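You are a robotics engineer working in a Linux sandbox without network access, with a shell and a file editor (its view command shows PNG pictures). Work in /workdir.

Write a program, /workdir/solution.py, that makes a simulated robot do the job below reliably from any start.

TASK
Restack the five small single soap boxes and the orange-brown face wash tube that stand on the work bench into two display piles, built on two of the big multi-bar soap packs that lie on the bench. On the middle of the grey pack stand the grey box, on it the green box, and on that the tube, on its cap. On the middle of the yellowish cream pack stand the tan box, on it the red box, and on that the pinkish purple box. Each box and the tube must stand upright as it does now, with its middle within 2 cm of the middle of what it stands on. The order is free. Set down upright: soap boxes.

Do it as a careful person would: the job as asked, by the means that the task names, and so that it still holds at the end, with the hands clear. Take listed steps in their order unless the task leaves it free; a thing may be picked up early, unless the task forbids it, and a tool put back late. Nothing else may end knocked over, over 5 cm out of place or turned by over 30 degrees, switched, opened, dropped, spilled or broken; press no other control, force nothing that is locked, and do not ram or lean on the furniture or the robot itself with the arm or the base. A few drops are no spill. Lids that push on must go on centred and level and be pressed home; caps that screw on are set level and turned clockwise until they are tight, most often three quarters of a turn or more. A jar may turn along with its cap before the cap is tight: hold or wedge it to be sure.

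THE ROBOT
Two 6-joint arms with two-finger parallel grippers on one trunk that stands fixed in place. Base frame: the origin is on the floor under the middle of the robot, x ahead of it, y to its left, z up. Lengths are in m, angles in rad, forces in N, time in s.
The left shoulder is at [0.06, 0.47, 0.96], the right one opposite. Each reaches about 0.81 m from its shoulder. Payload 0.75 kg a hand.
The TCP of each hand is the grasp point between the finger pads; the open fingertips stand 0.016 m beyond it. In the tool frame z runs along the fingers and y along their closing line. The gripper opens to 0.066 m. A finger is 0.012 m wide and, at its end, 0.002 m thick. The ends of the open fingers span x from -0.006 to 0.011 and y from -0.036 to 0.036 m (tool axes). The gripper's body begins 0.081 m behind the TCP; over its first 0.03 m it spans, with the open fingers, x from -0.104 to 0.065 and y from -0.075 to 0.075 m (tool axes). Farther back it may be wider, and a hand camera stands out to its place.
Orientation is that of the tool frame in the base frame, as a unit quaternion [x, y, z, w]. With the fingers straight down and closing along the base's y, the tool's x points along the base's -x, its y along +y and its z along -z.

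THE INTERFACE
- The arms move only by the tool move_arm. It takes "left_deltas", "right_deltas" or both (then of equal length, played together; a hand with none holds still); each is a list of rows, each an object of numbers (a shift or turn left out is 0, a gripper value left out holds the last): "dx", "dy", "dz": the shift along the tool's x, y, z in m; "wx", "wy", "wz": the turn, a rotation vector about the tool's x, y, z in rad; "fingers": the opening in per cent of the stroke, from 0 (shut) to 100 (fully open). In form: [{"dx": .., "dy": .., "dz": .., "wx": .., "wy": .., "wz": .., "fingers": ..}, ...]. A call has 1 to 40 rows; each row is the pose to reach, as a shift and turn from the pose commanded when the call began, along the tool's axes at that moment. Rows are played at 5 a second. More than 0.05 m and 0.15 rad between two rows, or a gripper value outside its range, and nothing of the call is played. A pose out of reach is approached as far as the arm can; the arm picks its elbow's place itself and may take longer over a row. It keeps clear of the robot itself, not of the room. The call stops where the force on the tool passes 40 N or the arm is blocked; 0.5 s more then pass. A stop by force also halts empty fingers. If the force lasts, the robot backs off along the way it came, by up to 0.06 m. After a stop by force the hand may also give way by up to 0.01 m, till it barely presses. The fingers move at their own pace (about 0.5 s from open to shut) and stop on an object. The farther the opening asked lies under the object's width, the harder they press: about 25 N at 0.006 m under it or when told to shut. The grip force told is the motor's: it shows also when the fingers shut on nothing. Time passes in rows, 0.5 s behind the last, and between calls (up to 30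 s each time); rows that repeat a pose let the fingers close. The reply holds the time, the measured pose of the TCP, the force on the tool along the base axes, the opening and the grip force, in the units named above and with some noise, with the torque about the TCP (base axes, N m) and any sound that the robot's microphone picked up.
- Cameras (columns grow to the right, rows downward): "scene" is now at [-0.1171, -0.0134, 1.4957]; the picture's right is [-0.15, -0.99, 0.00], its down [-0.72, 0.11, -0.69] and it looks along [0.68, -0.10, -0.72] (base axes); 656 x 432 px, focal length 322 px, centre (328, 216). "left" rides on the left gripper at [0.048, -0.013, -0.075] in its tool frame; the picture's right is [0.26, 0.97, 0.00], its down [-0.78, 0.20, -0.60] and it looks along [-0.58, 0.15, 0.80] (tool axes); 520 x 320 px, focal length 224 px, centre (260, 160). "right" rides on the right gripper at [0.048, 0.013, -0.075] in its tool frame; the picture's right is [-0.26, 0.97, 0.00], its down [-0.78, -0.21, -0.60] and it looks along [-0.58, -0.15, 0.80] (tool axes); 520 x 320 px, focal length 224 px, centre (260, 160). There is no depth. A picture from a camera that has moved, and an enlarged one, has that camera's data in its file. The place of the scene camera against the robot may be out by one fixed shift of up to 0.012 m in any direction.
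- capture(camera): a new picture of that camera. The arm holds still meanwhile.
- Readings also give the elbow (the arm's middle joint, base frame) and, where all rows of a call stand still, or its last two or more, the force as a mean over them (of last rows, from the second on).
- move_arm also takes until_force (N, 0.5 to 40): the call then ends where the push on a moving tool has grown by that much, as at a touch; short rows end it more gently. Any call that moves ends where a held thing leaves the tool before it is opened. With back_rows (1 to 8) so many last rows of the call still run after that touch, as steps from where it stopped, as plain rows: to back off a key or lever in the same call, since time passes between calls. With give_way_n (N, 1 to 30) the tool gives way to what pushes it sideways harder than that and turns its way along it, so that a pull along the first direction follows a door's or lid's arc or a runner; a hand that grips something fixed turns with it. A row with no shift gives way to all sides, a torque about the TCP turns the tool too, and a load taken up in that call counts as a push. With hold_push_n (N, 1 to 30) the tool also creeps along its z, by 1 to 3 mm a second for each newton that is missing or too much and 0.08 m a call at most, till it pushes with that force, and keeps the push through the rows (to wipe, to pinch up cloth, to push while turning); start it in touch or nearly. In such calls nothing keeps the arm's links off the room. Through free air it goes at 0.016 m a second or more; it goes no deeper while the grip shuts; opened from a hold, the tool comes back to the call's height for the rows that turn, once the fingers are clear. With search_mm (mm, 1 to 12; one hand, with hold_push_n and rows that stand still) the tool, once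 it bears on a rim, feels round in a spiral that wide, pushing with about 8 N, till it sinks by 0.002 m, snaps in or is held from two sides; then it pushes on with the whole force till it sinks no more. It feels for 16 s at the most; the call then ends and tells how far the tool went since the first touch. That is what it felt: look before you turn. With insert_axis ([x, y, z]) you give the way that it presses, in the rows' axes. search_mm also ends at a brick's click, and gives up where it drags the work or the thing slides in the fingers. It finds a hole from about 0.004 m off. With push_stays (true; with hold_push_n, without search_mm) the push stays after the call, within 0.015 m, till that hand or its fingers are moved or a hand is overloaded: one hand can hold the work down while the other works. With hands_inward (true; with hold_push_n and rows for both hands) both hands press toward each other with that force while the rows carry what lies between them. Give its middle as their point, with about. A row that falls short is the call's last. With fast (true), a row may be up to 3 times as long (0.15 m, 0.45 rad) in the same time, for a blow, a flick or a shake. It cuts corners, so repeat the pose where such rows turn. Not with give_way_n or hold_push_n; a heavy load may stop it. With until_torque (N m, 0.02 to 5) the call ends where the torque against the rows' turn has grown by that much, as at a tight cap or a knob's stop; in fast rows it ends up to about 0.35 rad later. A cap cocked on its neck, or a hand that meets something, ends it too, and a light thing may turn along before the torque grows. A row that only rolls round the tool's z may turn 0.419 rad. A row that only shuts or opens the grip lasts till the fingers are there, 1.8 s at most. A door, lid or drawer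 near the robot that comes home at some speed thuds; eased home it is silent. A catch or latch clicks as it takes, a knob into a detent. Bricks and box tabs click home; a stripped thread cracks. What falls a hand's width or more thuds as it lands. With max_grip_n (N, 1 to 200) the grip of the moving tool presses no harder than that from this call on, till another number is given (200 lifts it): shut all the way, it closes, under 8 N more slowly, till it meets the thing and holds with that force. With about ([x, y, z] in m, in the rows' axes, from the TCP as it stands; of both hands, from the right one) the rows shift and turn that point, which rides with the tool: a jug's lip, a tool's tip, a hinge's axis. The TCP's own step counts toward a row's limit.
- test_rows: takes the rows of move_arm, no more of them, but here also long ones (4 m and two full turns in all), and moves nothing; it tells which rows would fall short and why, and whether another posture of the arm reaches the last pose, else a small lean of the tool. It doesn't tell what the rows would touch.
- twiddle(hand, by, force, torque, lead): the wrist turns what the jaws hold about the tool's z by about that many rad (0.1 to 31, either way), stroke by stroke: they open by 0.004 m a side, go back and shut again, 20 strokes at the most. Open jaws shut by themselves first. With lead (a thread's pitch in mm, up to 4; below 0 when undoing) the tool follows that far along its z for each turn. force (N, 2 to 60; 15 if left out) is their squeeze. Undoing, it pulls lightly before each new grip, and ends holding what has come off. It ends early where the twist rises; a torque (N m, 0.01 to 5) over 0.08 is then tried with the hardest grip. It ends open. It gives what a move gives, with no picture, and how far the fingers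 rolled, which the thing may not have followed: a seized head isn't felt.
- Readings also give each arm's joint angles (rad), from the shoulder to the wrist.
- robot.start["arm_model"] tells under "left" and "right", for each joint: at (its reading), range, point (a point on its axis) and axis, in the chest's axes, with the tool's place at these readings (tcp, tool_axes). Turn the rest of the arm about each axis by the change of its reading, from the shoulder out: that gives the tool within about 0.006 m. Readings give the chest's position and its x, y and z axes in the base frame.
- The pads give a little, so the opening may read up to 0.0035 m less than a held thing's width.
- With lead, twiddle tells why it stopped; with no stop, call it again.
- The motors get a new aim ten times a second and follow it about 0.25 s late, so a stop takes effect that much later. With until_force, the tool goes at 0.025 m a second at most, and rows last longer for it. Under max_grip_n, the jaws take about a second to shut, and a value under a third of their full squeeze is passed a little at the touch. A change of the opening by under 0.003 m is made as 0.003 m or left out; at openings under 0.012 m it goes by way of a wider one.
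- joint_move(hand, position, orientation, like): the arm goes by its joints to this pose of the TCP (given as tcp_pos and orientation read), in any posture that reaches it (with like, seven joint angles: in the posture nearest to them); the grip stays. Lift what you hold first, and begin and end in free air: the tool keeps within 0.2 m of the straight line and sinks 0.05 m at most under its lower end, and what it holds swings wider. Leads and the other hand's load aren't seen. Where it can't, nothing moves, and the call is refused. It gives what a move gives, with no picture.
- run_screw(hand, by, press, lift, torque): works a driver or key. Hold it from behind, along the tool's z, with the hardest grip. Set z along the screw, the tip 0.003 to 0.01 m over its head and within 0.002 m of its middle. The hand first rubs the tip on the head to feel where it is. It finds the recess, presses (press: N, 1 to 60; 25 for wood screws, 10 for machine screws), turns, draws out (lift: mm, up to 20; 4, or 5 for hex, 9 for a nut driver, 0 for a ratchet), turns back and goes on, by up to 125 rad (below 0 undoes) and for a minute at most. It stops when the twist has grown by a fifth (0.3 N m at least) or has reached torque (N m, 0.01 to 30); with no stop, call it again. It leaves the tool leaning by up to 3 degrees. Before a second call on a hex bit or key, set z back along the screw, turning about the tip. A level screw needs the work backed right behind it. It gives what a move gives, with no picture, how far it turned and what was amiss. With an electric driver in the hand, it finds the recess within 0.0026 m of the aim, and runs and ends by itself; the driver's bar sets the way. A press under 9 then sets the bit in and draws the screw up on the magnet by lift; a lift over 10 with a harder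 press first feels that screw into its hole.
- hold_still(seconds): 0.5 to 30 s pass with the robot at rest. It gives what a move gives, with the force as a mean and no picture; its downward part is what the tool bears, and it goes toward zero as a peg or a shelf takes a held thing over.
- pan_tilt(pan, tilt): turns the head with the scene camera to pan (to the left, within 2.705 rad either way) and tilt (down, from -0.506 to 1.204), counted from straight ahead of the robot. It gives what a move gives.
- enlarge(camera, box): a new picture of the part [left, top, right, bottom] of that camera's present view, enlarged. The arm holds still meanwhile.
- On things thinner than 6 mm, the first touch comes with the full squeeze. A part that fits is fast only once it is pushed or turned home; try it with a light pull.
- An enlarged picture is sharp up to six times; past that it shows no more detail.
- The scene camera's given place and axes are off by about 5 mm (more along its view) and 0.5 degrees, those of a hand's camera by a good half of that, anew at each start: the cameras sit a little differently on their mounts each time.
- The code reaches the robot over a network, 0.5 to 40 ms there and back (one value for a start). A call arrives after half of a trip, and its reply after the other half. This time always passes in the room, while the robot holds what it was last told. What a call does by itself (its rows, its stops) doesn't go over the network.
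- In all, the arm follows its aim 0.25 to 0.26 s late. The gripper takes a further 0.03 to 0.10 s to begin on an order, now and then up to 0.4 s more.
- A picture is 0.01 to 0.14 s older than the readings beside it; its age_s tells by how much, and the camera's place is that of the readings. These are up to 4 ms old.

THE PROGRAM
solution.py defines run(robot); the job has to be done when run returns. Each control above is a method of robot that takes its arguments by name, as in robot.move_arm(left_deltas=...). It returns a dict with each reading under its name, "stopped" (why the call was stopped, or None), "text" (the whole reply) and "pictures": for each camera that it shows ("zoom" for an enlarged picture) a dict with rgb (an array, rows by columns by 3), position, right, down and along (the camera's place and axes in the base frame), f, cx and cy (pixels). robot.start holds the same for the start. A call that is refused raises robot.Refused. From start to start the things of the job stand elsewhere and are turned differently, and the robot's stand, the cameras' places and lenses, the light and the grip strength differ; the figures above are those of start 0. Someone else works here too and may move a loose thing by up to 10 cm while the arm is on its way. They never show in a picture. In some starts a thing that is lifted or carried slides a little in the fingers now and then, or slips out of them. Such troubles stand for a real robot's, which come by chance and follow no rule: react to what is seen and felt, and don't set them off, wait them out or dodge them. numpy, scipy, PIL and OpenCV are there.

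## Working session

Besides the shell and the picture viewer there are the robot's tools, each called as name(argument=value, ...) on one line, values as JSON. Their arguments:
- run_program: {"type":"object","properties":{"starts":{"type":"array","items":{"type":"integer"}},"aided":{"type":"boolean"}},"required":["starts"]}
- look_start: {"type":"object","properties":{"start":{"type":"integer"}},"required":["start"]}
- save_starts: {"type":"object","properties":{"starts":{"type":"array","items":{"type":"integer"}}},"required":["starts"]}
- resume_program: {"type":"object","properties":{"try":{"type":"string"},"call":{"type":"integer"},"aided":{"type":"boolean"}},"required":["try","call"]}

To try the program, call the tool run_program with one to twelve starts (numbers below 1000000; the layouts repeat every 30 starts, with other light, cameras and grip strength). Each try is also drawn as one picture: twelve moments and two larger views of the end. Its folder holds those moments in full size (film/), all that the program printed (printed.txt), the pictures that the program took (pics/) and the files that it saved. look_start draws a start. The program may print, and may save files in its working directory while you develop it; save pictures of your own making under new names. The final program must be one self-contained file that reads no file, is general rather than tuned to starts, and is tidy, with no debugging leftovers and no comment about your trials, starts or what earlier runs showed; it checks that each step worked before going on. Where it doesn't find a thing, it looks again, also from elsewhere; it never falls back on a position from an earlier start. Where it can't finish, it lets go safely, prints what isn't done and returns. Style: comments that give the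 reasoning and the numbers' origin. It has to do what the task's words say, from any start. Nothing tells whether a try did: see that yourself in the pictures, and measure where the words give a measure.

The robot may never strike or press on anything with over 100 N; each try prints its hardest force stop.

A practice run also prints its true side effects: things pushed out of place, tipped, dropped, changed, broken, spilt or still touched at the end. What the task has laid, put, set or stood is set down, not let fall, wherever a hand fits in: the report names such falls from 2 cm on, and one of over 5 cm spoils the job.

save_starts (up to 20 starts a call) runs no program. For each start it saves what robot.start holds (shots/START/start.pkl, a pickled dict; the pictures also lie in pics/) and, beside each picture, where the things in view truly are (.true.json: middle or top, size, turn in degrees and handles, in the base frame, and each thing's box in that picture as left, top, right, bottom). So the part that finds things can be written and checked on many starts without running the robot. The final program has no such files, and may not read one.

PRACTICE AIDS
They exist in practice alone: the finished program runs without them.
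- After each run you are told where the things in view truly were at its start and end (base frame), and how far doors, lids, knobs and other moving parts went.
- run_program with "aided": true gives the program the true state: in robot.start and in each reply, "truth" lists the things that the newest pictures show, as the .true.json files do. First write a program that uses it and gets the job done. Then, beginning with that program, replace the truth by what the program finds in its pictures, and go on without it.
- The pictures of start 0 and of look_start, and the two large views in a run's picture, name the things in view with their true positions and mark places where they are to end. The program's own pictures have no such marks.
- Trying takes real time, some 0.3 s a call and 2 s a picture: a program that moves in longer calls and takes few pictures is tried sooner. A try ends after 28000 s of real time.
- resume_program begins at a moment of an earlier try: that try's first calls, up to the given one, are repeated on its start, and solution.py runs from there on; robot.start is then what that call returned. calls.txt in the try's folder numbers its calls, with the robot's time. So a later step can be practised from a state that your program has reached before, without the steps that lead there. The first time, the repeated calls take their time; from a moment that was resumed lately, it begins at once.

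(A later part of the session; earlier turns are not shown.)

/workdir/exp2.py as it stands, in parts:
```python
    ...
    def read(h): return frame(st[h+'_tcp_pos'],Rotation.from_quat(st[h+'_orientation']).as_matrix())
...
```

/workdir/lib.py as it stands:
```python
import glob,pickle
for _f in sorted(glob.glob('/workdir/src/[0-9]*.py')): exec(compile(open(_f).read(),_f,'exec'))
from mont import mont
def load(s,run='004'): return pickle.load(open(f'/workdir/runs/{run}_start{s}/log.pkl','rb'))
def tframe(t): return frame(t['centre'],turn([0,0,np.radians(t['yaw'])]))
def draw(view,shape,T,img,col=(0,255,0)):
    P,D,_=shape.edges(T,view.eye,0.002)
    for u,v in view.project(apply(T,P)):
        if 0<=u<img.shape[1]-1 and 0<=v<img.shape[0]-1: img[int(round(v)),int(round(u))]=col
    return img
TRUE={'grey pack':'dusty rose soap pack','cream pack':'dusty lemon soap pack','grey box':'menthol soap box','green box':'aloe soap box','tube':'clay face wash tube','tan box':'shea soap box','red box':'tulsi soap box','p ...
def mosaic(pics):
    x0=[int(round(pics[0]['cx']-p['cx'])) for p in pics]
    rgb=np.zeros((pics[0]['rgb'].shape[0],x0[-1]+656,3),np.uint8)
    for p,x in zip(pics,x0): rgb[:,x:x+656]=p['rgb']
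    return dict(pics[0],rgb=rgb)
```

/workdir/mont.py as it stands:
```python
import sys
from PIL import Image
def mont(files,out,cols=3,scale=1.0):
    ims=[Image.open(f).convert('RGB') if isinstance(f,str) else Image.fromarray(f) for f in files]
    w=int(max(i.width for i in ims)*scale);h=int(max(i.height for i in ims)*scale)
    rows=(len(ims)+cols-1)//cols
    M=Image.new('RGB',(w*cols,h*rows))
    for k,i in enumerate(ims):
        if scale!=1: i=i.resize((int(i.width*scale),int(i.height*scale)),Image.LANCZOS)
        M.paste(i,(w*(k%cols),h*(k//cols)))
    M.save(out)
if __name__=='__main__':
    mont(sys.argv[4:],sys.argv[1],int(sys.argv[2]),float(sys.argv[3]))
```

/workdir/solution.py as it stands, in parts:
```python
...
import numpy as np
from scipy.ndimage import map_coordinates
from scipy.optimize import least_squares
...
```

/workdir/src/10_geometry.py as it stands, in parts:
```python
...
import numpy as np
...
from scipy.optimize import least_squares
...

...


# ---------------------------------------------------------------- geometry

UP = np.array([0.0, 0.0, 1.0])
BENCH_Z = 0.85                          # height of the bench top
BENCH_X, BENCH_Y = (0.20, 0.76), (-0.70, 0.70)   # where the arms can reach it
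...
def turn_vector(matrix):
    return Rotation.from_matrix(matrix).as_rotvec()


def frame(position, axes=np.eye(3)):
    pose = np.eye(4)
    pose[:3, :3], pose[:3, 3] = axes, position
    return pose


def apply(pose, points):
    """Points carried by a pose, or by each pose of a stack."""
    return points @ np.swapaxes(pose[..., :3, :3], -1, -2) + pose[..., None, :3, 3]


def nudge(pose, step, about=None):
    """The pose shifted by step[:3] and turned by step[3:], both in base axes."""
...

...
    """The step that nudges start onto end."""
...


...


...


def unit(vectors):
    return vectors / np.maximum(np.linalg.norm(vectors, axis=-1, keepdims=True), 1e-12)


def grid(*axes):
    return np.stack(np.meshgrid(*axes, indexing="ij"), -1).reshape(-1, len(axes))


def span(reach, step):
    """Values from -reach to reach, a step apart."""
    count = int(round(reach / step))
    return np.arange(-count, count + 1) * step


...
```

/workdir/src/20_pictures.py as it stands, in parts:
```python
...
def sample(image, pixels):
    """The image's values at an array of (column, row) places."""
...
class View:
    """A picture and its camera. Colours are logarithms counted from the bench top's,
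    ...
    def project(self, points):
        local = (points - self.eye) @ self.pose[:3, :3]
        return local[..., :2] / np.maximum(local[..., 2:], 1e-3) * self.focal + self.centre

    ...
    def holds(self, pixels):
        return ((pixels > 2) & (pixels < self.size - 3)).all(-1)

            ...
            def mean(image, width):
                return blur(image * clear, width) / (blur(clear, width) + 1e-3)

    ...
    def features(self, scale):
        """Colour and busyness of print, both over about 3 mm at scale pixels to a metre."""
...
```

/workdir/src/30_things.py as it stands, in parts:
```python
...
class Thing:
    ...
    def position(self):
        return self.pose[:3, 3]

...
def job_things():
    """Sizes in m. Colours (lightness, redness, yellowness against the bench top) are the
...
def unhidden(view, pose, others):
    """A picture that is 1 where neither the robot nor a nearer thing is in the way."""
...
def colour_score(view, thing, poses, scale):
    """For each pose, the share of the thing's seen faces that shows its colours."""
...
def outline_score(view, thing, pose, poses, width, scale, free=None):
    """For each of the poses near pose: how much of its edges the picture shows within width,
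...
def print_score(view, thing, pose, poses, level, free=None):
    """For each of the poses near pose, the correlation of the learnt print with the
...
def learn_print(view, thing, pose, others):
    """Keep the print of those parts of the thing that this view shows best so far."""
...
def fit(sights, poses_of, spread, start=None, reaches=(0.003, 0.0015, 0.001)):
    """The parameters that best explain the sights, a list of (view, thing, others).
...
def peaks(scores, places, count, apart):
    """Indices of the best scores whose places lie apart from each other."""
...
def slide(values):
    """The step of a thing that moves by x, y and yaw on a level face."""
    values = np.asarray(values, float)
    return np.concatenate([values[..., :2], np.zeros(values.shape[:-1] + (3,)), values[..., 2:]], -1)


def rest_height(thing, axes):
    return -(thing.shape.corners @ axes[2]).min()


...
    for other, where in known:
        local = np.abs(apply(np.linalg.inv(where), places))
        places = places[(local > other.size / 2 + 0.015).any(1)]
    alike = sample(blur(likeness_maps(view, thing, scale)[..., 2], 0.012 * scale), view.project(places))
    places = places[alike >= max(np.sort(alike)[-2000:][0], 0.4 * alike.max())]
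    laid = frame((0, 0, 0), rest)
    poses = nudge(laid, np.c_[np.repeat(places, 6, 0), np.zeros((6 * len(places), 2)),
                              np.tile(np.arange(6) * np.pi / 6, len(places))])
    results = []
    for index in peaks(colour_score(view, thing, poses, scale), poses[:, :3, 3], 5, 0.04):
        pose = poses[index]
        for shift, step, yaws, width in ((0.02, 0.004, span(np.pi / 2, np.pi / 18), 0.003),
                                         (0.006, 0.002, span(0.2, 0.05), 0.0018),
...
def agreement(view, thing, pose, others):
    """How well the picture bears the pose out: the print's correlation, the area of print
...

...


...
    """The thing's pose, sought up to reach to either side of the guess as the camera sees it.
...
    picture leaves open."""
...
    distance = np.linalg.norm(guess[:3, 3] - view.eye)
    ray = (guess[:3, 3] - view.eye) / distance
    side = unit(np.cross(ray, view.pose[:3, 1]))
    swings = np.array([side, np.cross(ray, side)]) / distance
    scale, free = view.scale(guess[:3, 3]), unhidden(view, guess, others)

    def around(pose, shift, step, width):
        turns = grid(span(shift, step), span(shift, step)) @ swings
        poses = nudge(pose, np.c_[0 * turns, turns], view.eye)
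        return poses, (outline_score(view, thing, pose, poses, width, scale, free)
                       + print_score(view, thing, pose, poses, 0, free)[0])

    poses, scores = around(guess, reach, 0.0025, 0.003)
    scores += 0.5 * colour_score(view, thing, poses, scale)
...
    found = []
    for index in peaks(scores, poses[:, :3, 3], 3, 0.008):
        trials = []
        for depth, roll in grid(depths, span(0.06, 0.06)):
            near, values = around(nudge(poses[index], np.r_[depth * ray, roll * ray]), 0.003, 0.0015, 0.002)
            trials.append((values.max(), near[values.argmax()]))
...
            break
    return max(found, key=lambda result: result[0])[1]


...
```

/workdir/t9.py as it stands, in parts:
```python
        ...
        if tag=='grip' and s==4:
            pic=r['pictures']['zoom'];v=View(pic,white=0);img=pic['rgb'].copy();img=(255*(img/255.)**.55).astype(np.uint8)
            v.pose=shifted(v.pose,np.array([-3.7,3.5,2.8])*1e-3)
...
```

View /workdir/pics/a.png

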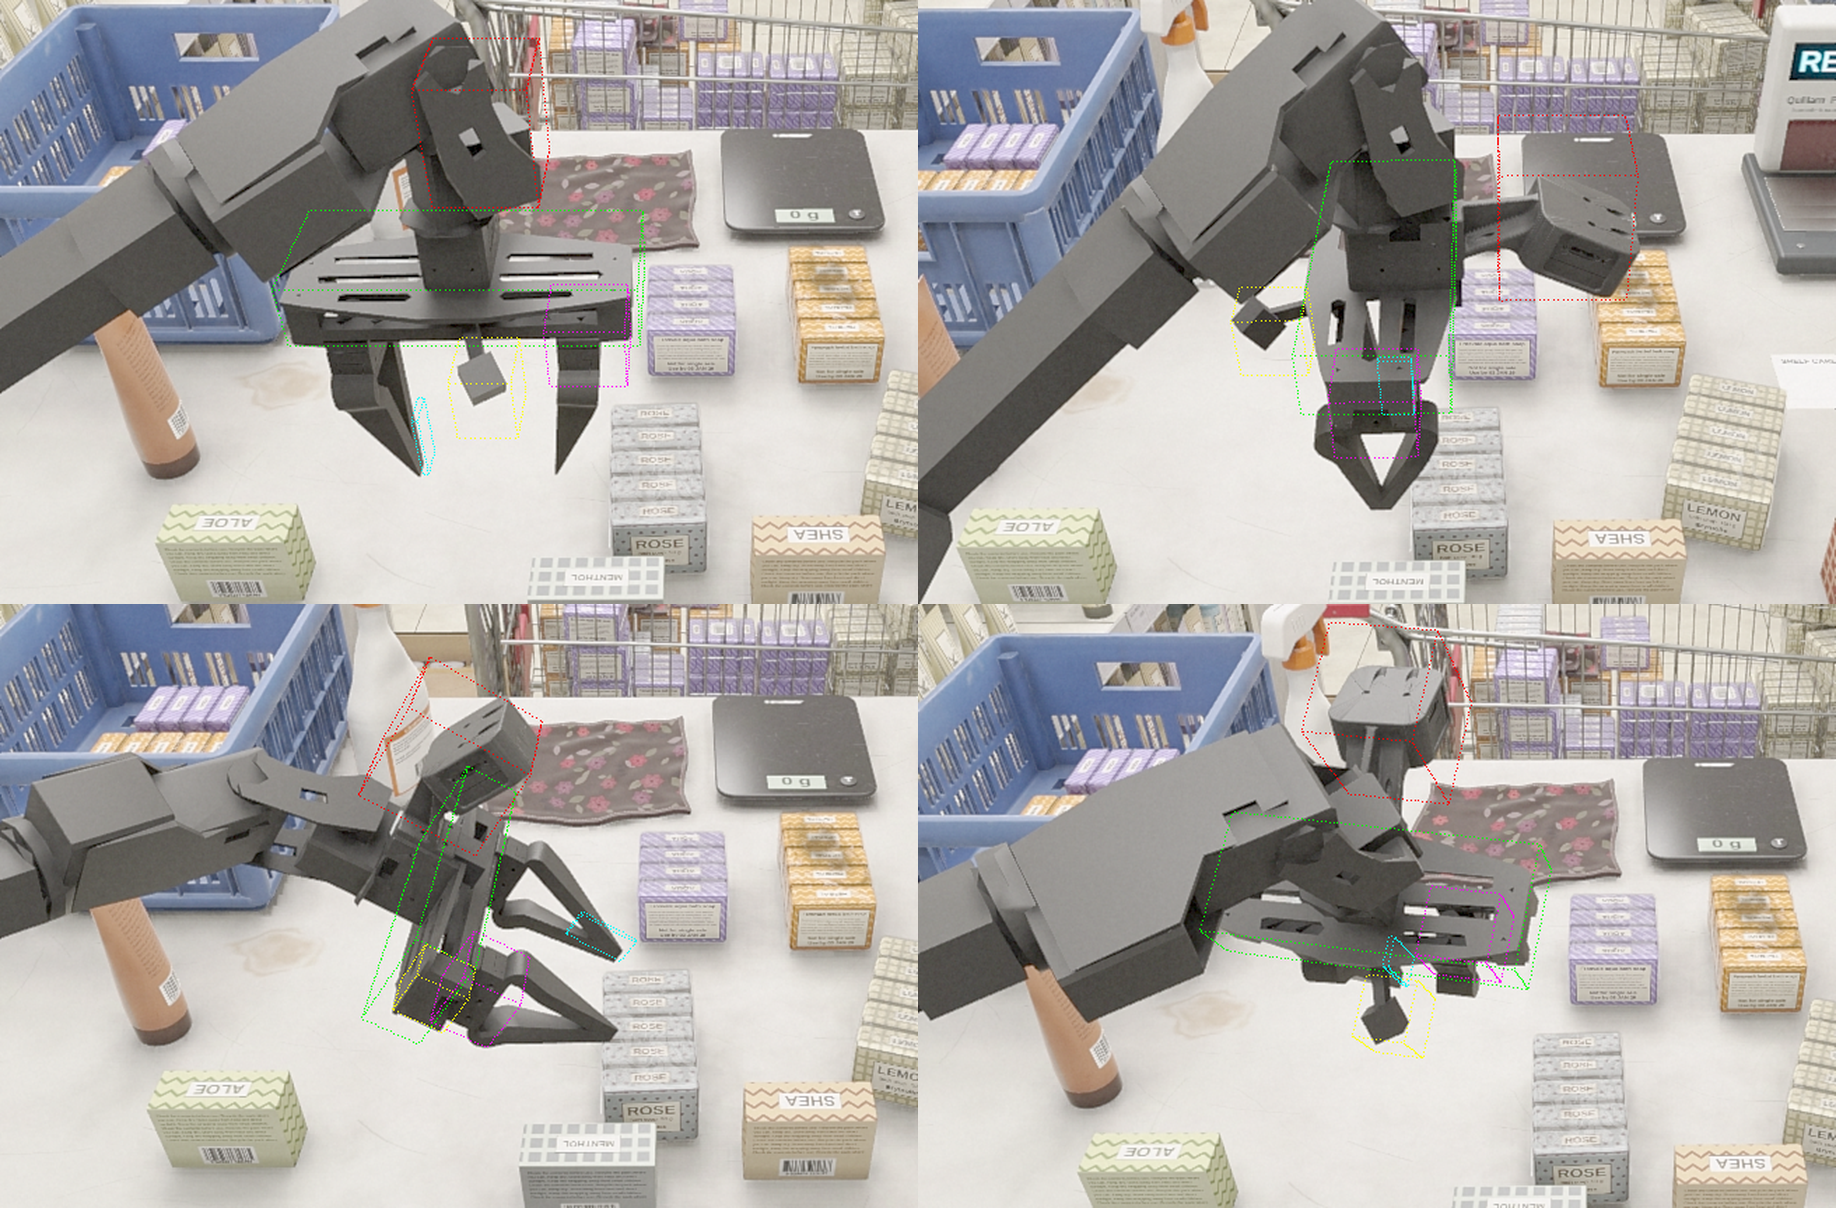

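```bash
cd /workdir; ls src; python3 - <<'E'
p='src/30_things.py';s=open(p).read()
a=s.index('def track(')
s=s[:a]+'''def track(view, thing, guess, reach, others, spread, about=None):
    """The thing's pose, sought up to reach to either side of the guess as the camera sees it.
    spread is the doubt in the guess (shifts, and turns about that point), for what the
    picture leaves open."""
    about = guess[:3, 3] if about is None else about
    distance = np.linalg.norm(guess[:3, 3] - view.eye)
    ray = (guess[:3, 3] - view.eye) / distance
    side = unit(np.cross(ray, view.pose[:3, 1]))
    swings = np.array([side, np.cross(ray, side)]) / distance
    scale, free = view.scale(guess[:3, 3]), unhidden(view, guess, others)

    def around(pose, shift, step, width):
        turns = grid(span(shift, step), span(shift, step)) @ swings
        poses = nudge(pose, np.c_[0 * turns, turns], view.eye)
        return poses, (outline_score(view, thing, pose, poses, width, scale, free)
                       + print_score(view, thing, pose, poses, 0, free)[0])

    poses, scores = around(guess, reach, 0.0025, 0.003)
    scores += 0.5 * colour_score(view, thing, poses, scale)
    depths = [0] if distance > 0.5 or reach < 0.01 else span(0.012, 0.012)   # from afar depth hardly shows
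    found = []
    for index in peaks(scores, poses[:, :3, 3], 3, 0.008):
        trials = []
        for depth, roll in grid(depths, span(0.06, 0.06)):
            near, values = around(nudge(poses[index], np.r_[depth * ray, roll * ray]), 0.003, 0.0015, 0.002)
            trials.append((values.max(), near[values.argmax()]))
        start = difference(guess, max(trials, key=lambda trial: trial[0])[1], about)
        step = fit([(view, thing, others)], lambda step: [nudge(guess, step, about)], spread, start)
        match, _, outline = agreement(view, thing, nudge(guess, step, about), others)
        found.append((match + outline, nudge(guess, step, about)))
        if match > 0.6:
            break
    return max(found, key=lambda result: result[0])[1]


def settle_on_level(view, thing, pose, others):
    """The pose refined by shifts and turns on the level face that the thing stands on."""
    return nudge(pose, slide(fit([(view, thing, others)], lambda step: [nudge(pose, slide(step))],
                                 np.array([0.01, 0.01, 0.1]))))


'''
open(p,'w').write(s)
p='src/10_geometry.py';s=open(p).read()
a=s.index('def difference(');b=s.index('def unit(')
s=s[:a]+'''def difference(start, end, about=None):
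    """The step that nudges start onto end."""
    about = start[:3, 3] if about is None else about
    spin = end[:3, :3] @ start[:3, :3].T
    return np.r_[end[:3, 3] - about - spin @ (start[:3, 3] - about), turn_vector(spin)]


def levelled(pose):
    """The pose turned about its middle the shortest way until its z points up."""
    axis = np.cross(pose[:3, 2], UP)
    return nudge(pose, np.r_[0, 0, 0, unit(axis) * tilt(pose)])


def tilt(pose):
    return np.arccos(np.clip(pose[2, 2], -1, 1))


'''+s[b:]
open(p,'w').write(s)
E
cat > src/35_scene.py <<'E'
# ---------------------------------------------------------------- the bench as the head sees it

HEAD_TILT = 0.8                         # centres the reachable part of the bench
CELL = 0.01
MAP_X, MAP_Y = np.arange(0.1, 1.0, CELL), np.arange(-0.95, 0.95, CELL)
FOUND = 0.8     # outline and colour score: true finds reach 0.9 to 1.4, look-alikes 0.6 to 0.8


class Scene:
    """Where the job's things are, what else is on the bench, and the pictures that tell."""

    def __init__(self, robot):
        self.robot = robot
        self.things = job_things()
        self.correction = np.eye(4)     # of the scene camera's given pose
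        self.white = self.plain = self.clutter = self.on_bench = self.bare = None
        self.walls = BENCH_Y

    def placed(self, but=None):
        return [(thing, thing.pose) for thing in self.things.values()
                if thing.pose is not None and thing is not but]

    def aim_head(self, pan=0.0):
        self.robot.pan_tilt(pan=pan, tilt=HEAD_TILT)
        self.robot.hold_still(seconds=0.5)
        self.plain = View(self.robot.capture(camera="scene")["pictures"]["scene"], self.correction, self.white)

    def enlarged(self, middle, width):
        size = np.array([width, width * self.plain.size[1] / self.plain.size[0]])
        corner = np.round(np.clip(middle - size / 2, 0, self.plain.size - size))
        box = np.r_[corner, corner + np.round(size)]
        return self.robot.enlarge(camera="scene", box=[int(side) for side in box])["pictures"]["zoom"]

    def close_up(self, thing, pose, margin=0.02):
        """The thing and margin around it, enlarged by up to six times."""
        pixels = self.plain.project(apply(pose, thing.shape.corners))
        size = np.ptp(pixels, axis=0) + 2 * margin * self.plain.scale(pose[:3, 3])
        width = max(110, int(size[0]), int(size[1] * self.plain.size[0] / self.plain.size[1]))
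        return View(self.enlarged((pixels.min(0) + pixels.max(0)) / 2, width), self.correction, self.white)

    def overview(self):
        """A strip across the whole bench, joined from three enlargements."""
        row = self.plain.project(np.array([0.46, 0.0, BENCH_Z + 0.03]))[1]
        tiles = [self.enlarged(np.array([column, row]), 287) for column in (143.5, 325.5, 507.5)]
        lefts = [int(round(tiles[0]["cx"] - tile["cx"])) for tile in tiles]
        height, width = tiles[0]["rgb"].shape[:2]
        strip = np.zeros((height, lefts[-1] + width, 3), np.uint8)
        for left, tile in zip(lefts, tiles):
            strip[:, left:left + width] = tile["rgb"]
        view = View(dict(tiles[0], rgb=strip), self.correction, self.white)
        self.white = view.white
        self.map_bench(view)
        return view

    def map_bench(self, view):
        """The bench's outline is the hull of the largest bare (pale, grey, unprinted) patch."""
        light, red, yellow, busy = np.moveaxis(view.features(view.scale(np.array([0.47, 0, BENCH_Z]))), -1, 0)
        view.bare = ((light > -0.35) & (np.hypot(red, yellow) < 0.05) & (busy < 0.035)).astype(np.uint8)
        pixels = view.project(grid(MAP_X, MAP_Y, [BENCH_Z]))
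        self.bare = (sample(view.bare, pixels) * view.holds(pixels)).reshape(len(MAP_X), -1)
        patches = cv2.morphologyEx(self.bare, cv2.MORPH_OPEN, np.ones((3, 3), np.uint8))
        _, labels, stats, _ = cv2.connectedComponentsWithStats(patches, connectivity=4)
        if len(stats) < 2:
            raise Trouble("the bench is not in sight")
        cells = np.argwhere(labels == 1 + stats[1:, cv2.CC_STAT_AREA].argmax())
        self.walls = MAP_Y[cells[:, 1].min()], MAP_Y[cells[:, 1].max()]
        cells = np.r_[cells, np.c_[np.full(len(cells), len(MAP_X) - 1), cells[:, 1]]]   # it goes on behind
        hull = cv2.convexHull(cells[:, ::-1].astype(np.int32))
        self.on_bench = cv2.fillConvexPoly(np.zeros_like(self.bare), hull, 1)

    def map_clutter(self, view):
        """How high other things may reach over each cell: as far up from the bench as the
        line of sight keeps meeting something that is neither bare bench nor of the job."""
        scale = view.scale(np.array([0.47, 0, BENCH_Z]))
        ours = np.zeros_like(view.bare)
        for thing, pose in self.placed():
            cv2.fillConvexPoly(ours, cv2.convexHull(view.project(apply(pose, thing.shape.corners)).astype(np.int32)), 1)
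        shadow = np.ones((int(0.024 * scale),) * 2, np.uint8)
        scratch = np.ones((int(0.012 * scale),) * 2, np.uint8)
        other = cv2.morphologyEx((1 - view.bare) * (1 - cv2.dilate(ours, shadow)), cv2.MORPH_OPEN, scratch)
        pixels = view.project(grid(MAP_X, MAP_Y, BENCH_Z + np.arange(0, 0.3, CELL)))
        filled = sample(other, pixels).reshape(len(MAP_X), len(MAP_Y), -1)
        heights = np.cumprod(filled, axis=2).sum(2) * CELL * cv2.erode(self.on_bench, np.ones((7, 7), np.uint8))
        # Distance to the nearest filled cell, for each cell of the room over the bench.
        levels = np.arange(0, 0.6, CELL)
        self.clutter = (distance_transform_edt(levels >= heights[..., None] - CELL / 2) - 1) * CELL

    def look_up(self, table, points):
        """The entries of a table over MAP_X, MAP_Y (and the heights) at these points."""
        cells = np.round((points - [MAP_X[0], MAP_Y[0], BENCH_Z]) / CELL).astype(int)[..., :table.ndim]
        return table[tuple(np.moveaxis(np.clip(cells, 0, np.array(table.shape) - 1), -1, 0))]

    def find(self, thing, overview, rests):
        """Seek the thing all over the bench and check the likeliest places from close up.
        Sets its pose, or None; returns the close-up."""
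        known, found = self.placed(thing), []
        places = grid(np.arange(*BENCH_X, 0.007), np.arange(*BENCH_Y, 0.007), [BENCH_Z])
        places = places[self.look_up(self.on_bench, places) > 0]
        for rest in rests:
            results = search_bench(overview, thing, rest, places, known)
            for score, pose in [result for result in results[:2] if result[0] > results[0][0] - 0.15]:
                view = self.close_up(thing, pose)
                pose = settle_on_level(view, thing, pose, known)
                scale, free = view.scale(pose[:3, 3]), unhidden(view, pose, known)
                score = (outline_score(view, thing, pose, pose[None], 0.001, scale, free)[0]
                         + 0.5 * colour_score(view, thing, pose[None], scale)[0])
                found.append((score, pose, view))
            if found and max(result[0] for result in found) > 1.05:     # beyond doubt
                break
        score, pose, view = max(found, key=lambda result: result[0], default=(0, None, None))
        thing.pose, thing.score = (pose if score > FOUND else None), score
        return view

    def calibrate(self, views):
        """The camera's height and level are given some 10 mm and 0.5 degrees off, which would
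        skew the piles. The boxes' known size and upright stand show both errors."""
        things = [thing for thing, _ in self.placed() if thing.name.endswith("box")]
        eye = self.plain.eye

        def moved(values):      # the bench as seen from the given pose of the camera
            return nudge(np.eye(4), np.r_[0, 0, values[:3], 0], eye)

        def stands(values):
            return [nudge(thing.pose, slide(step)) for thing, step in zip(things, values[3:].reshape(-1, 3))]

        values = fit([(views[thing.name], thing, self.placed()) for thing in things],
                     lambda values: [moved(values) @ pose for pose in stands(values)],
                     np.r_[0.008, 0.004, 0.004, np.tile([0.03, 0.03, 0.1], len(things))],
                     reaches=(0.002, 0.0012, 0.001, 0.001))
        change = np.linalg.inv(moved(values))
        self.correction = change @ self.correction
        for view in [self.plain, *views.values()]:
            view.pose = change @ view.pose
        for thing, pose in self.placed():
            middle = apply(change, thing.position[None])[0]
            ray = middle - self.plain.eye
            thing.pose = frame(middle + ray * (pose[2, 3] - middle[2]) / ray[2], pose[:3, :3])
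        return change

    def first_survey(self):
        """Find everything standing upright, true the camera, and learn the things' print."""
        overview = self.overview()
        views = {name: self.find(thing, overview, [np.eye(3)]) for name, thing in self.things.items()}
        views = {name: view for name, view in views.items() if self.things[name].pose is not None}
        overview.pose = self.calibrate(views) @ overview.pose
        for name, view in views.items():
            thing = self.things[name]
            thing.pose = settle_on_level(view, thing, thing.pose, self.placed())
            learn_print(view, thing, thing.pose, self.placed())
        self.map_bench(overview)
        self.map_clutter(overview)

    def still_there(self, thing):
        """True if a close-up shows the thing where it was (its pose is refined then), False
        if it shows something else there, None if too little of the place is in sight."""
        view, others = self.close_up(thing, thing.pose), self.placed(thing)
        pose = settle_on_level(view, thing, thing.pose, others)
        match, area, outline = agreement(view, thing, pose, others)
        thing.score = (match, area, outline)
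        if area < 4e-4:
            return None
        if not confirms(match, outline):
            return False
        if area > 1.5e-3:
            thing.pose = pose
        return True


E
python3 - <<'E'
p='/workdir/src/30_things.py';s=open(p).read()
s=s.replace('''def search_bench(view, thing, rest, known):
    """Likely poses of the thing on the bench, lying as rest has it: (score, pose), best first.
    known are the other things with their poses: it cannot be where they are."""
    height = BENCH_Z + rest_height(thing, rest)
    scale = view.scale(np.array([0.47, 0.0, height]))
    places = grid(np.arange(*BENCH_X, 0.007), np.arange(*BENCH_Y, 0.007), [height])
''','''def search_bench(view, thing, rest, places, known):
    """Likely poses of the thing at any of the places, lying as rest has it: (score, pose), best
    first. known are the other things with their poses: it cannot be where they are."""
    places = places + rest_height(thing, rest) * UP
    scale = view.scale(np.array([0.47, 0.0, BENCH_Z]))
''')
s=s.replace('''def track(view''','''def confirms(match, outline):
    """A true pose gives the print a correlation of 0.5 to 0.9, a false one under 0.3;
    where little print shows, a crisp outline makes up for it."""
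    return match + max(0.0, outline - 0.5) > 0.45


def track(view''')
s=s.replace("np.sort(alike)[-2000]","np.sort(alike)[-2000:][0]")
open(p,'w').write(s)
p='/workdir/src/10_geometry.py';s=open(p).read()
s=s.replace("import map_coordinates","import distance_transform_edt, map_coordinates")
s=s.replace('''# ---------------------------------------------------------------- geometry
''','''
class Trouble(Exception):
    """A step did not work out; the job takes a fresh look and plans again."""


# ---------------------------------------------------------------- geometry
''')
open(p,'w').write(s)
E
cat > t10.py <<'E'
# survey against stored pictures: zooms are cut from the stored close-ups
from lib import *
import time,sys
CAM=pickle.load(open('cam2.pkl','rb'));np.set_printoptions(suppress=True,linewidth=200,precision=1)
class Fake:
    def __init__(s,L): s.L=L
    def pan_tilt(s,**k):pass
    def hold_still(s,**k):pass
    def capture(s,**k):return s.L[2][1]
    def enlarge(s,camera,box):
        c=s.L[2][1]['pictures']['scene'];k=656/(box[2]-box[0]);o=dict(c,f=c['f']*k,cx=(c['cx']-box[0])*k,cy=(c['cy']-box[1])*k)
        out=np.zeros((432,656,3),np.uint8)
        for p in [c]+[r['pictures']['zoom'] for t,r,_ in s.L if t=='tile' or (t.startswith('obj') and k>3)]:
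            a=o['f']/p['f'];M=np.array([[a,0,o['cx']-.5-a*(p['cx']-.5)],[0,a,o['cy']-.5-a*(p['cy']-.5)]])
            cv2.warpAffine(p['rgb'],M,(656,432),out,cv2.INTER_CUBIC,cv2.BORDER_TRANSPARENT)
        return {'pictures':{'zoom':dict(o,rgb=out)}}
if __name__=='__main__':
  ims=[];SC={}
  for s in range(12):
    L=load(s);TR={t['name']:t for t in L[2][1]['truth']};S=Scene(Fake(L));t0=time.time();S.aim_head();S.first_survey()
    C=CAM[s]@np.linalg.inv(S.plain.pose)
    E=np.array([(C@t.pose-tframe(TR[TRUE[n]]))[:3,3]*1e3 if t.pose is not None else [999]*3 for n,t in S.things.items()])
    print(s,'score',np.round([t.score for t in S.things.values()],2).tolist(),'err z',E[:,2].mean().round(1),'tilt %.2f'%np.degrees(tilt(C)),'max',np.abs(E-E.mean(0)).max().round(1),np.round(S.walls,2).tolist(),'%.0fs'%(time.time()-t0))
    h=(S.clutter<0).sum(2);im=np.dstack([np.clip(h*12,0,255),S.on_bench*60,S.bare*80]).astype(np.uint8)[::-1,::-1];ims.append(im.copy())
  mont(ims,'pics/a.png',4,2.5)
E
export OMP_NUM_THREADS=1 OPENBLAS_NUM_THREADS=1; time python3 t10.py
```

```text
10_geometry.py
20_pictures.py
30_things.py
40_arm.py
0 score [1.35, 1.26, 1.25, 1.15, 1.16, 1.24, 1.06, 1.24] err z -0.4 tilt 0.04 max 1.2 [-0.86, 0.67] 13s
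1 score [1.44, 1.29, 1.32, 1.18, 1.13, 1.03, 0.99, 1.27] err z 0.7 tilt 0.22 max 1.6 [-0.74, 0.78] 11s
2 score [1.36, 1.07, 1.14, 0.7, 0.64, 1.03, 0.96, 0.72] err z 380.7 tilt 0.35 max 630.1 [-0.82, 0.19] 10s
3 score [1.45, 1.3, 1.36, 1.26, 1.2, 1.08, 1.08, 1.25] err z 1.0 tilt 0.14 max 1.1 [-0.73, 0.79] 12s
4 score [1.45, 1.08, 1.3, 0.63, 0.54, 1.25, 1.11, 0.77] err z 378.0 tilt 0.30 max 627.8 [-0.82, 0.01] 11s
5 score [1.41, 1.26, 1.22, 1.29, 1.08, 1.15, 1.07, 1.29] err z 5.0 tilt 0.41 max 4.6 [-0.82, 0.7] 10s
6 score [1.43, 1.3, 1.2, 1.07, 1.02, 1.11, 1.1, 1.37] err z 1.2 tilt 0.23 max 1.0 [-0.83, 0.71] 10s
7 score [1.38, 1.25, 1.27, 1.15, 1.06, 1.02, 0.95, 1.35] err z 10.4 tilt 0.34 max 7.0 [-0.81, 0.71] 12s
8 score [1.42, 1.24, 1.2, 0.61, 0.4, 0.91, 1.11, 1.18] err z 254.2 tilt 0.20 max 754.0 [-0.87, 0.04] 12s
9 score [1.4, 1.31, 1.39, 0.59, 0.54, 1.19, 1.09, 1.31] err z 255.5 tilt 0.24 max 754.4 [-0.76, 0.17] 11s
10 score [1.36, 1.18, 0.64, 0.53, 0.41, 0.76, 0.42, 0.55] err z 751.6 tilt 0.15 max 756.1 [-0.67, -0.04] 12s
11 score [1.44, 1.25, 1.35, 1.35, 0.96, 1.07, 1.02, 1.22] err z 0.3 tilt 0.11 max 1.1 [-0.78, 0.74] 12s
real	2m17.628s
user	2m16.064s
sys	0m4.040s
```

View /workdir/pics/a.png

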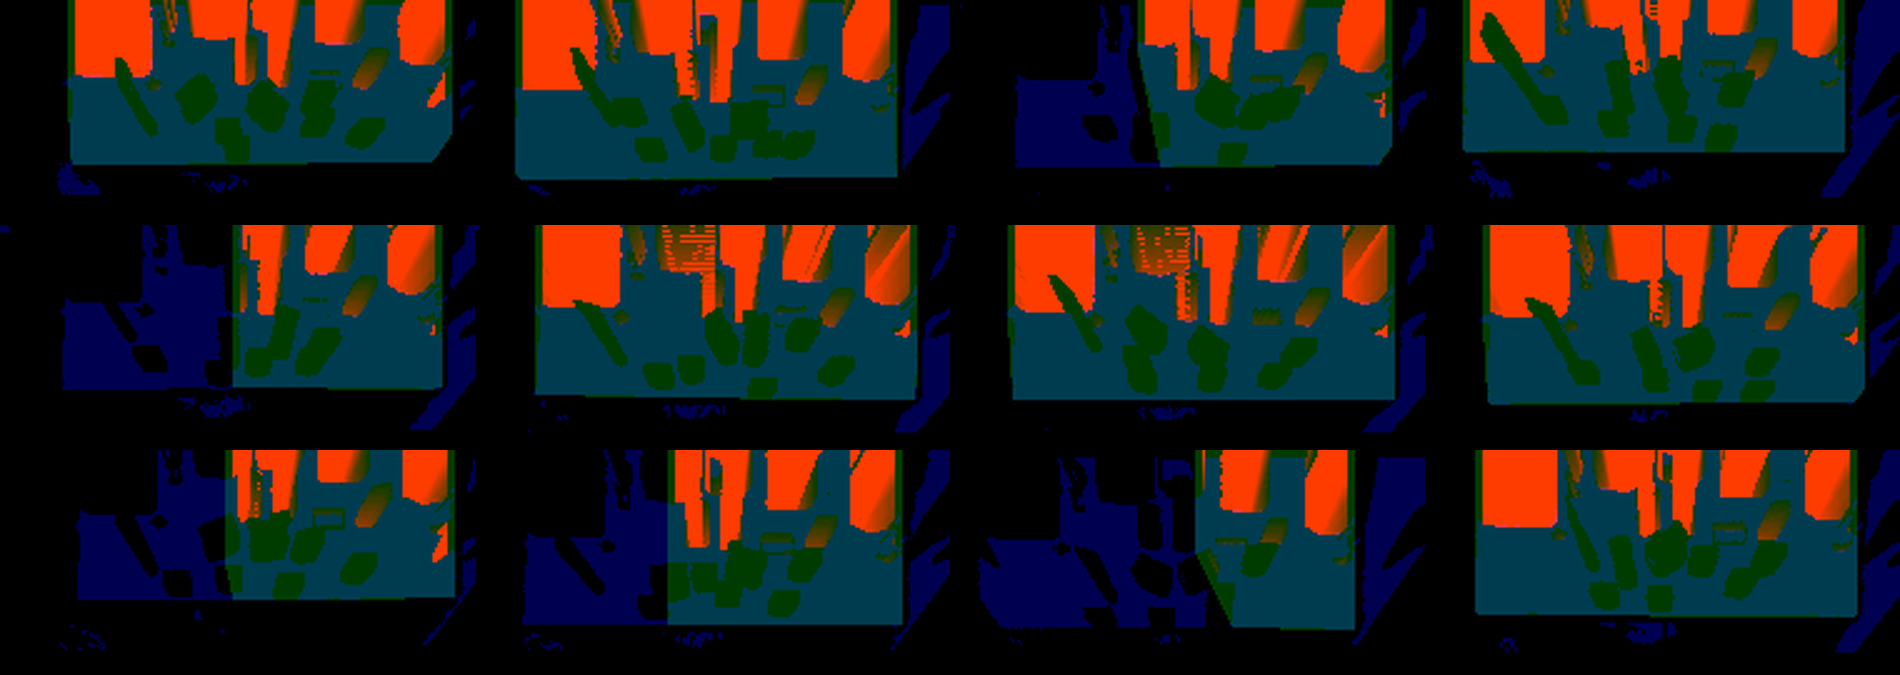

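```bash
cd /workdir; ls; wc -l src/*; cat src/10_geometry.py src/20_pictures.py
```

```text
cam.pkl
cam2.pkl
collect1.py
exp2.py
kin.py
lib.py
mont.py
pics
runs
shots
solution.py
src
start0
t1.py
t10.py
t2.py
t3.py
t4.py
t5.py
t6.py
t7.py
t8.py
t9.py
tr.py
vis0.py
  148 src/10_geometry.py
   98 src/20_pictures.py
  316 src/30_things.py
  168 src/35_scene.py
   48 src/40_arm.py
  778 total
import cv2
import numpy as np
from scipy.ndimage import distance_transform_edt, map_coordinates
from scipy.optimize import least_squares
from scipy.spatial.transform import Rotation


class Trouble(Exception):
    """A step did not work out; the job takes a fresh look and plans again."""


# ---------------------------------------------------------------- geometry

UP = np.array([0.0, 0.0, 1.0])
BENCH_Z = 0.85                          # height of the bench top
BENCH_X, BENCH_Y = (0.20, 0.76), (-0.70, 0.70)   # where the arms can reach it


def turn(vector):
    """Rotation matrix (or a stack of them) of a rotation vector."""
    return Rotation.from_rotvec(vector).as_matrix()


def turn_vector(matrix):
    return Rotation.from_matrix(matrix).as_rotvec()


def frame(position, axes=np.eye(3)):
    pose = np.eye(4)
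    pose[:3, :3], pose[:3, 3] = axes, position
    return pose


def apply(pose, points):
    """Points carried by a pose, or by each pose of a stack."""
    return points @ np.swapaxes(pose[..., :3, :3], -1, -2) + pose[..., None, :3, 3]


def nudge(pose, step, about=None):
    """The pose shifted by step[:3] and turned by step[3:], both in base axes."""
    step = np.asarray(step, float)
    about = pose[:3, 3] if about is None else about
    spin = turn(step[..., 3:])
    out = np.broadcast_to(pose, step.shape[:-1] + (4, 4)).copy()
    out[..., :3, :3] = spin @ pose[:3, :3]
    out[..., :3, 3] = about + spin @ (pose[:3, 3] - about) + step[..., :3]
    return out


def shifted(pose, shift):
    return frame(pose[:3, 3] + shift, pose[:3, :3])


def difference(start, end, about=None):
    """The step that nudges start onto end."""
    about = start[:3, 3] if about is None else about
    spin = end[:3, :3] @ start[:3, :3].T
    return np.r_[end[:3, 3] - about - spin @ (start[:3, 3] - about), turn_vector(spin)]


def levelled(pose):
    """The pose turned about its middle the shortest way until its z points up."""
    axis = np.cross(pose[:3, 2], UP)
    return nudge(pose, np.r_[0, 0, 0, unit(axis) * tilt(pose)])


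def tilt(pose):
    return np.arccos(np.clip(pose[2, 2], -1, 1))


def unit(vectors):
    return vectors / np.maximum(np.linalg.norm(vectors, axis=-1, keepdims=True), 1e-12)


def grid(*axes):
    return np.stack(np.meshgrid(*axes, indexing="ij"), -1).reshape(-1, len(axes))


def span(reach, step):
    """Values from -reach to reach, a step apart."""
    count = int(round(reach / step))
    return np.arange(-count, count + 1) * step


class Shape:
    """A solid lofted through level rings of corners, with its middle at the origin."""

    def __init__(self, rings):
        rings = np.asarray(rings, float)
        levels, n = rings.shape[:2]
        self.corners = rings.reshape(-1, 3)
        self.half = np.abs(self.corners).max(0)
        faces = [[i * n + j, i * n + (j + 1) % n, (i + 1) * n + (j + 1) % n, (i + 1) * n + j]
                 for i in range(levels - 1) for j in range(n)]
        faces += [list(range(n))[::-1], list(range((levels - 1) * n, levels * n))]
        self.faces = [self.corners[face] for face in faces]
        self.middles = np.array([face.mean(0) for face in self.faces])
        self.normals = unit(np.array([np.cross(face, np.roll(face, -1, 0)).sum(0)
                                      for face in self.faces]))
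        beside = {}
        for index, face in enumerate(faces):
            for a, b in zip(face, np.roll(face, -1)):
                beside.setdefault((min(a, b), max(a, b)), []).append(index)
        self.ends, self.beside = np.array(list(beside)), np.array(list(beside.values()))
        self.sharp = np.prod(self.normals[self.beside], axis=1).sum(1) < 0.5

    def edges(self, pose, eye, step):
        """Points along the edges seen from eye, their directions, and which are outline."""
        eye = (eye - pose[:3, 3]) @ pose[:3, :3]
        first, second = (((eye - self.middles) * self.normals).sum(1) > 0)[self.beside].T
        seen = np.flatnonzero((first != second) | (first & second & self.sharp))
        a, b = np.moveaxis(self.corners[self.ends[seen]], 1, 0)
        counts = np.maximum(1, np.round(np.linalg.norm(b - a, axis=1) / step)).astype(int)
        edge = np.repeat(np.arange(len(seen)), counts)
        share = np.concatenate([(np.arange(count) + 0.5) / count for count in counts])
        return a[edge] + share[:, None] * (b - a)[edge], unit(b - a)[edge], (first != second)[seen][edge]

    def surface(self, step):
        """Points about a step apart on the four-sided faces, and their normals."""
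        points, normals = [], []
        for face, normal in zip(self.faces, self.normals):
            if len(face) == 4:
                counts = [max(1, int(round(np.linalg.norm(face[k] - face[0]) / step))) for k in (1, 3)]
                s, t = grid(*[(np.arange(c) + 0.5) / c for c in counts]).T[..., None]
                points.append((1 - t) * ((1 - s) * face[0] + s * face[1])
                              + t * ((1 - s) * face[3] + s * face[2]))
                normals.append(np.tile(normal, (len(s), 1)))
        return np.concatenate(points), np.concatenate(normals)


def cuboid(*size):
    corners = [(1, 1), (-1, 1), (-1, -1), (1, -1)]
    return Shape(np.array([[(x, y, z) for x, y in corners] for z in (-1, 1)]) * size / 2)


# The tube's elliptic sections as fitted to its outline: height over the foot of the cap,
# half the width along the crimp (its x) and half the thickness across it (its y).
TUBE_SECTIONS = np.array([(0.0, 0.0212, 0.0212), (0.025, 0.022, 0.022), (0.05, 0.0237, 0.0207),
                          (0.08, 0.0258, 0.017), (0.11, 0.028, 0.0115), (0.14, 0.0302, 0.0062),
                          (0.17, 0.0322, 0.001)])


def tube_shape():
    angles = np.arange(24) * np.pi / 12
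    return Shape([np.c_[a * np.cos(angles), b * np.sin(angles), np.full(24, z - 0.085)]
                  for z, a, b in TUBE_SECTIONS])


# ---------------------------------------------------------------- pictures

def blur(image, sigma):
    return cv2.GaussianBlur(image, (0, 0), max(sigma, 0.3))


def sample(image, pixels):
    """The image's values at an array of (column, row) places."""
    flat = pixels.reshape(-1, 2).astype(np.float32)
    count = len(flat)
    flat = np.resize(flat, (count // 1024 + 1, 1024, 2))    # remap takes no very long rows
    values = cv2.remap(image, flat, None, cv2.INTER_LINEAR, borderMode=cv2.BORDER_REPLICATE)
    return values.reshape((-1,) + image.shape[2:])[:count].reshape(pixels.shape[:-1] + image.shape[2:])


# Logarithms of red, green and blue to lightness, redness and yellowness.
OPPONENT = np.array([[1 / 3, 1, 0.5], [1 / 3, -1, 0.5], [1 / 3, 0, -1]], np.float32)


class View:
    """A picture and its camera. Colours are logarithms counted from the bench top's,
    which takes out the light and the camera's brightness and colour cast."""

    def __init__(self, picture, correction=np.eye(4), white=None):
        axes = np.array([picture["right"], picture["down"], picture["along"]]).T
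        self.pose = correction @ frame(picture["position"], Rotation.from_matrix(axes).as_matrix())
        self.focal = picture["f"]
        self.centre = np.array([picture["cx"], picture["cy"]]) - 0.5
        self.size = np.array(picture["rgb"].shape[1::-1])
        colour = np.log(picture["rgb"].astype(np.float32) + 12) @ OPPONENT   # 12 tames dark grain
        self.white = self.bench_colour(colour) if white is None else white
        self.colour = colour - self.white
        self.cache = {}

    @property
    def eye(self):
        return self.pose[:3, 3]

    def project(self, points):
        local = (points - self.eye) @ self.pose[:3, :3]
        return local[..., :2] / np.maximum(local[..., 2:], 1e-3) * self.focal + self.centre

    def scale(self, point):
        """Pixels to a metre at that point."""
        return self.focal / max((point - self.eye) @ self.pose[:3, 2], 0.03)

    def holds(self, pixels):
        return ((pixels > 2) & (pixels < self.size - 3)).all(-1)

    def bench_colour(self, colour):
        """Most of the bench is bare, and lighter than what stands on it or hides it."""
        pixels = self.project(grid(np.arange(0.3, 0.7, 0.01), np.arange(-0.6, 0.6, 0.01), [BENCH_Z]))
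        pixels = pixels[self.holds(pixels)]
        values = sample(colour, pixels) if len(pixels) > 50 else colour.reshape(-1, 3)
        return np.median(values[values[:, 0] >= np.median(values[:, 0])], axis=0)

    def blurred(self, sigma):
        key = round(np.log2(max(sigma, 0.5)) * 4)
        if key not in self.cache:
            self.cache[key] = blur(self.colour, 2 ** (key / 4))
        return self.cache[key]

    def clear(self):
        """1 where the picture does not show the robot, which is black in broad patches."""
        if "clear" not in self.cache:
            light, red, yellow = np.moveaxis(self.blurred(1.5), -1, 0)
            black = ((light < -1.0) & (np.hypot(red, yellow) < 0.13)).astype(np.uint8)
            black = cv2.morphologyEx(black, cv2.MORPH_OPEN, np.ones((7, 7), np.uint8))
            self.cache["clear"] = 1 - cv2.dilate(black, np.ones((9, 9), np.uint8)).astype(np.float32)
        return self.cache["clear"]

    def detail(self, sigma):
        """Lightness at the scale of sigma pixels, less shading, in units of its local contrast."""
        key = ("detail", round(np.log2(max(sigma, 0.7)) * 4))
        if key not in self.cache:
            sigma, clear = 2 ** (key[1] / 4), self.clear()

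            def mean(image, width):
                return blur(image * clear, width) / (blur(clear, width) + 1e-3)

            band = mean(self.colour[..., 0], sigma) - mean(self.colour[..., 0], 3 * sigma)
            self.cache[key] = clear * band / np.sqrt(mean(band ** 2, 4 * sigma) + 0.015 ** 2)
        return self.cache[key]

    def features(self, scale):
        """Colour and busyness of print, both over about 3 mm at scale pixels to a metre."""
        if "features" not in self.cache:
            band = (self.blurred(0.0008 * scale) - self.blurred(0.0025 * scale))[..., 0]
            self.cache["features"] = np.dstack([self.blurred(0.003 * scale),
                                                np.sqrt(blur(band ** 2, 0.003 * scale))])
        return self.cache["features"]


def contrast(step):
    """Size of a colour step; hue counts more, as shadows leave it alone."""
    return np.sqrt(step[..., 0] ** 2 + 3 * (step[..., 1:] ** 2).sum(-1))
```

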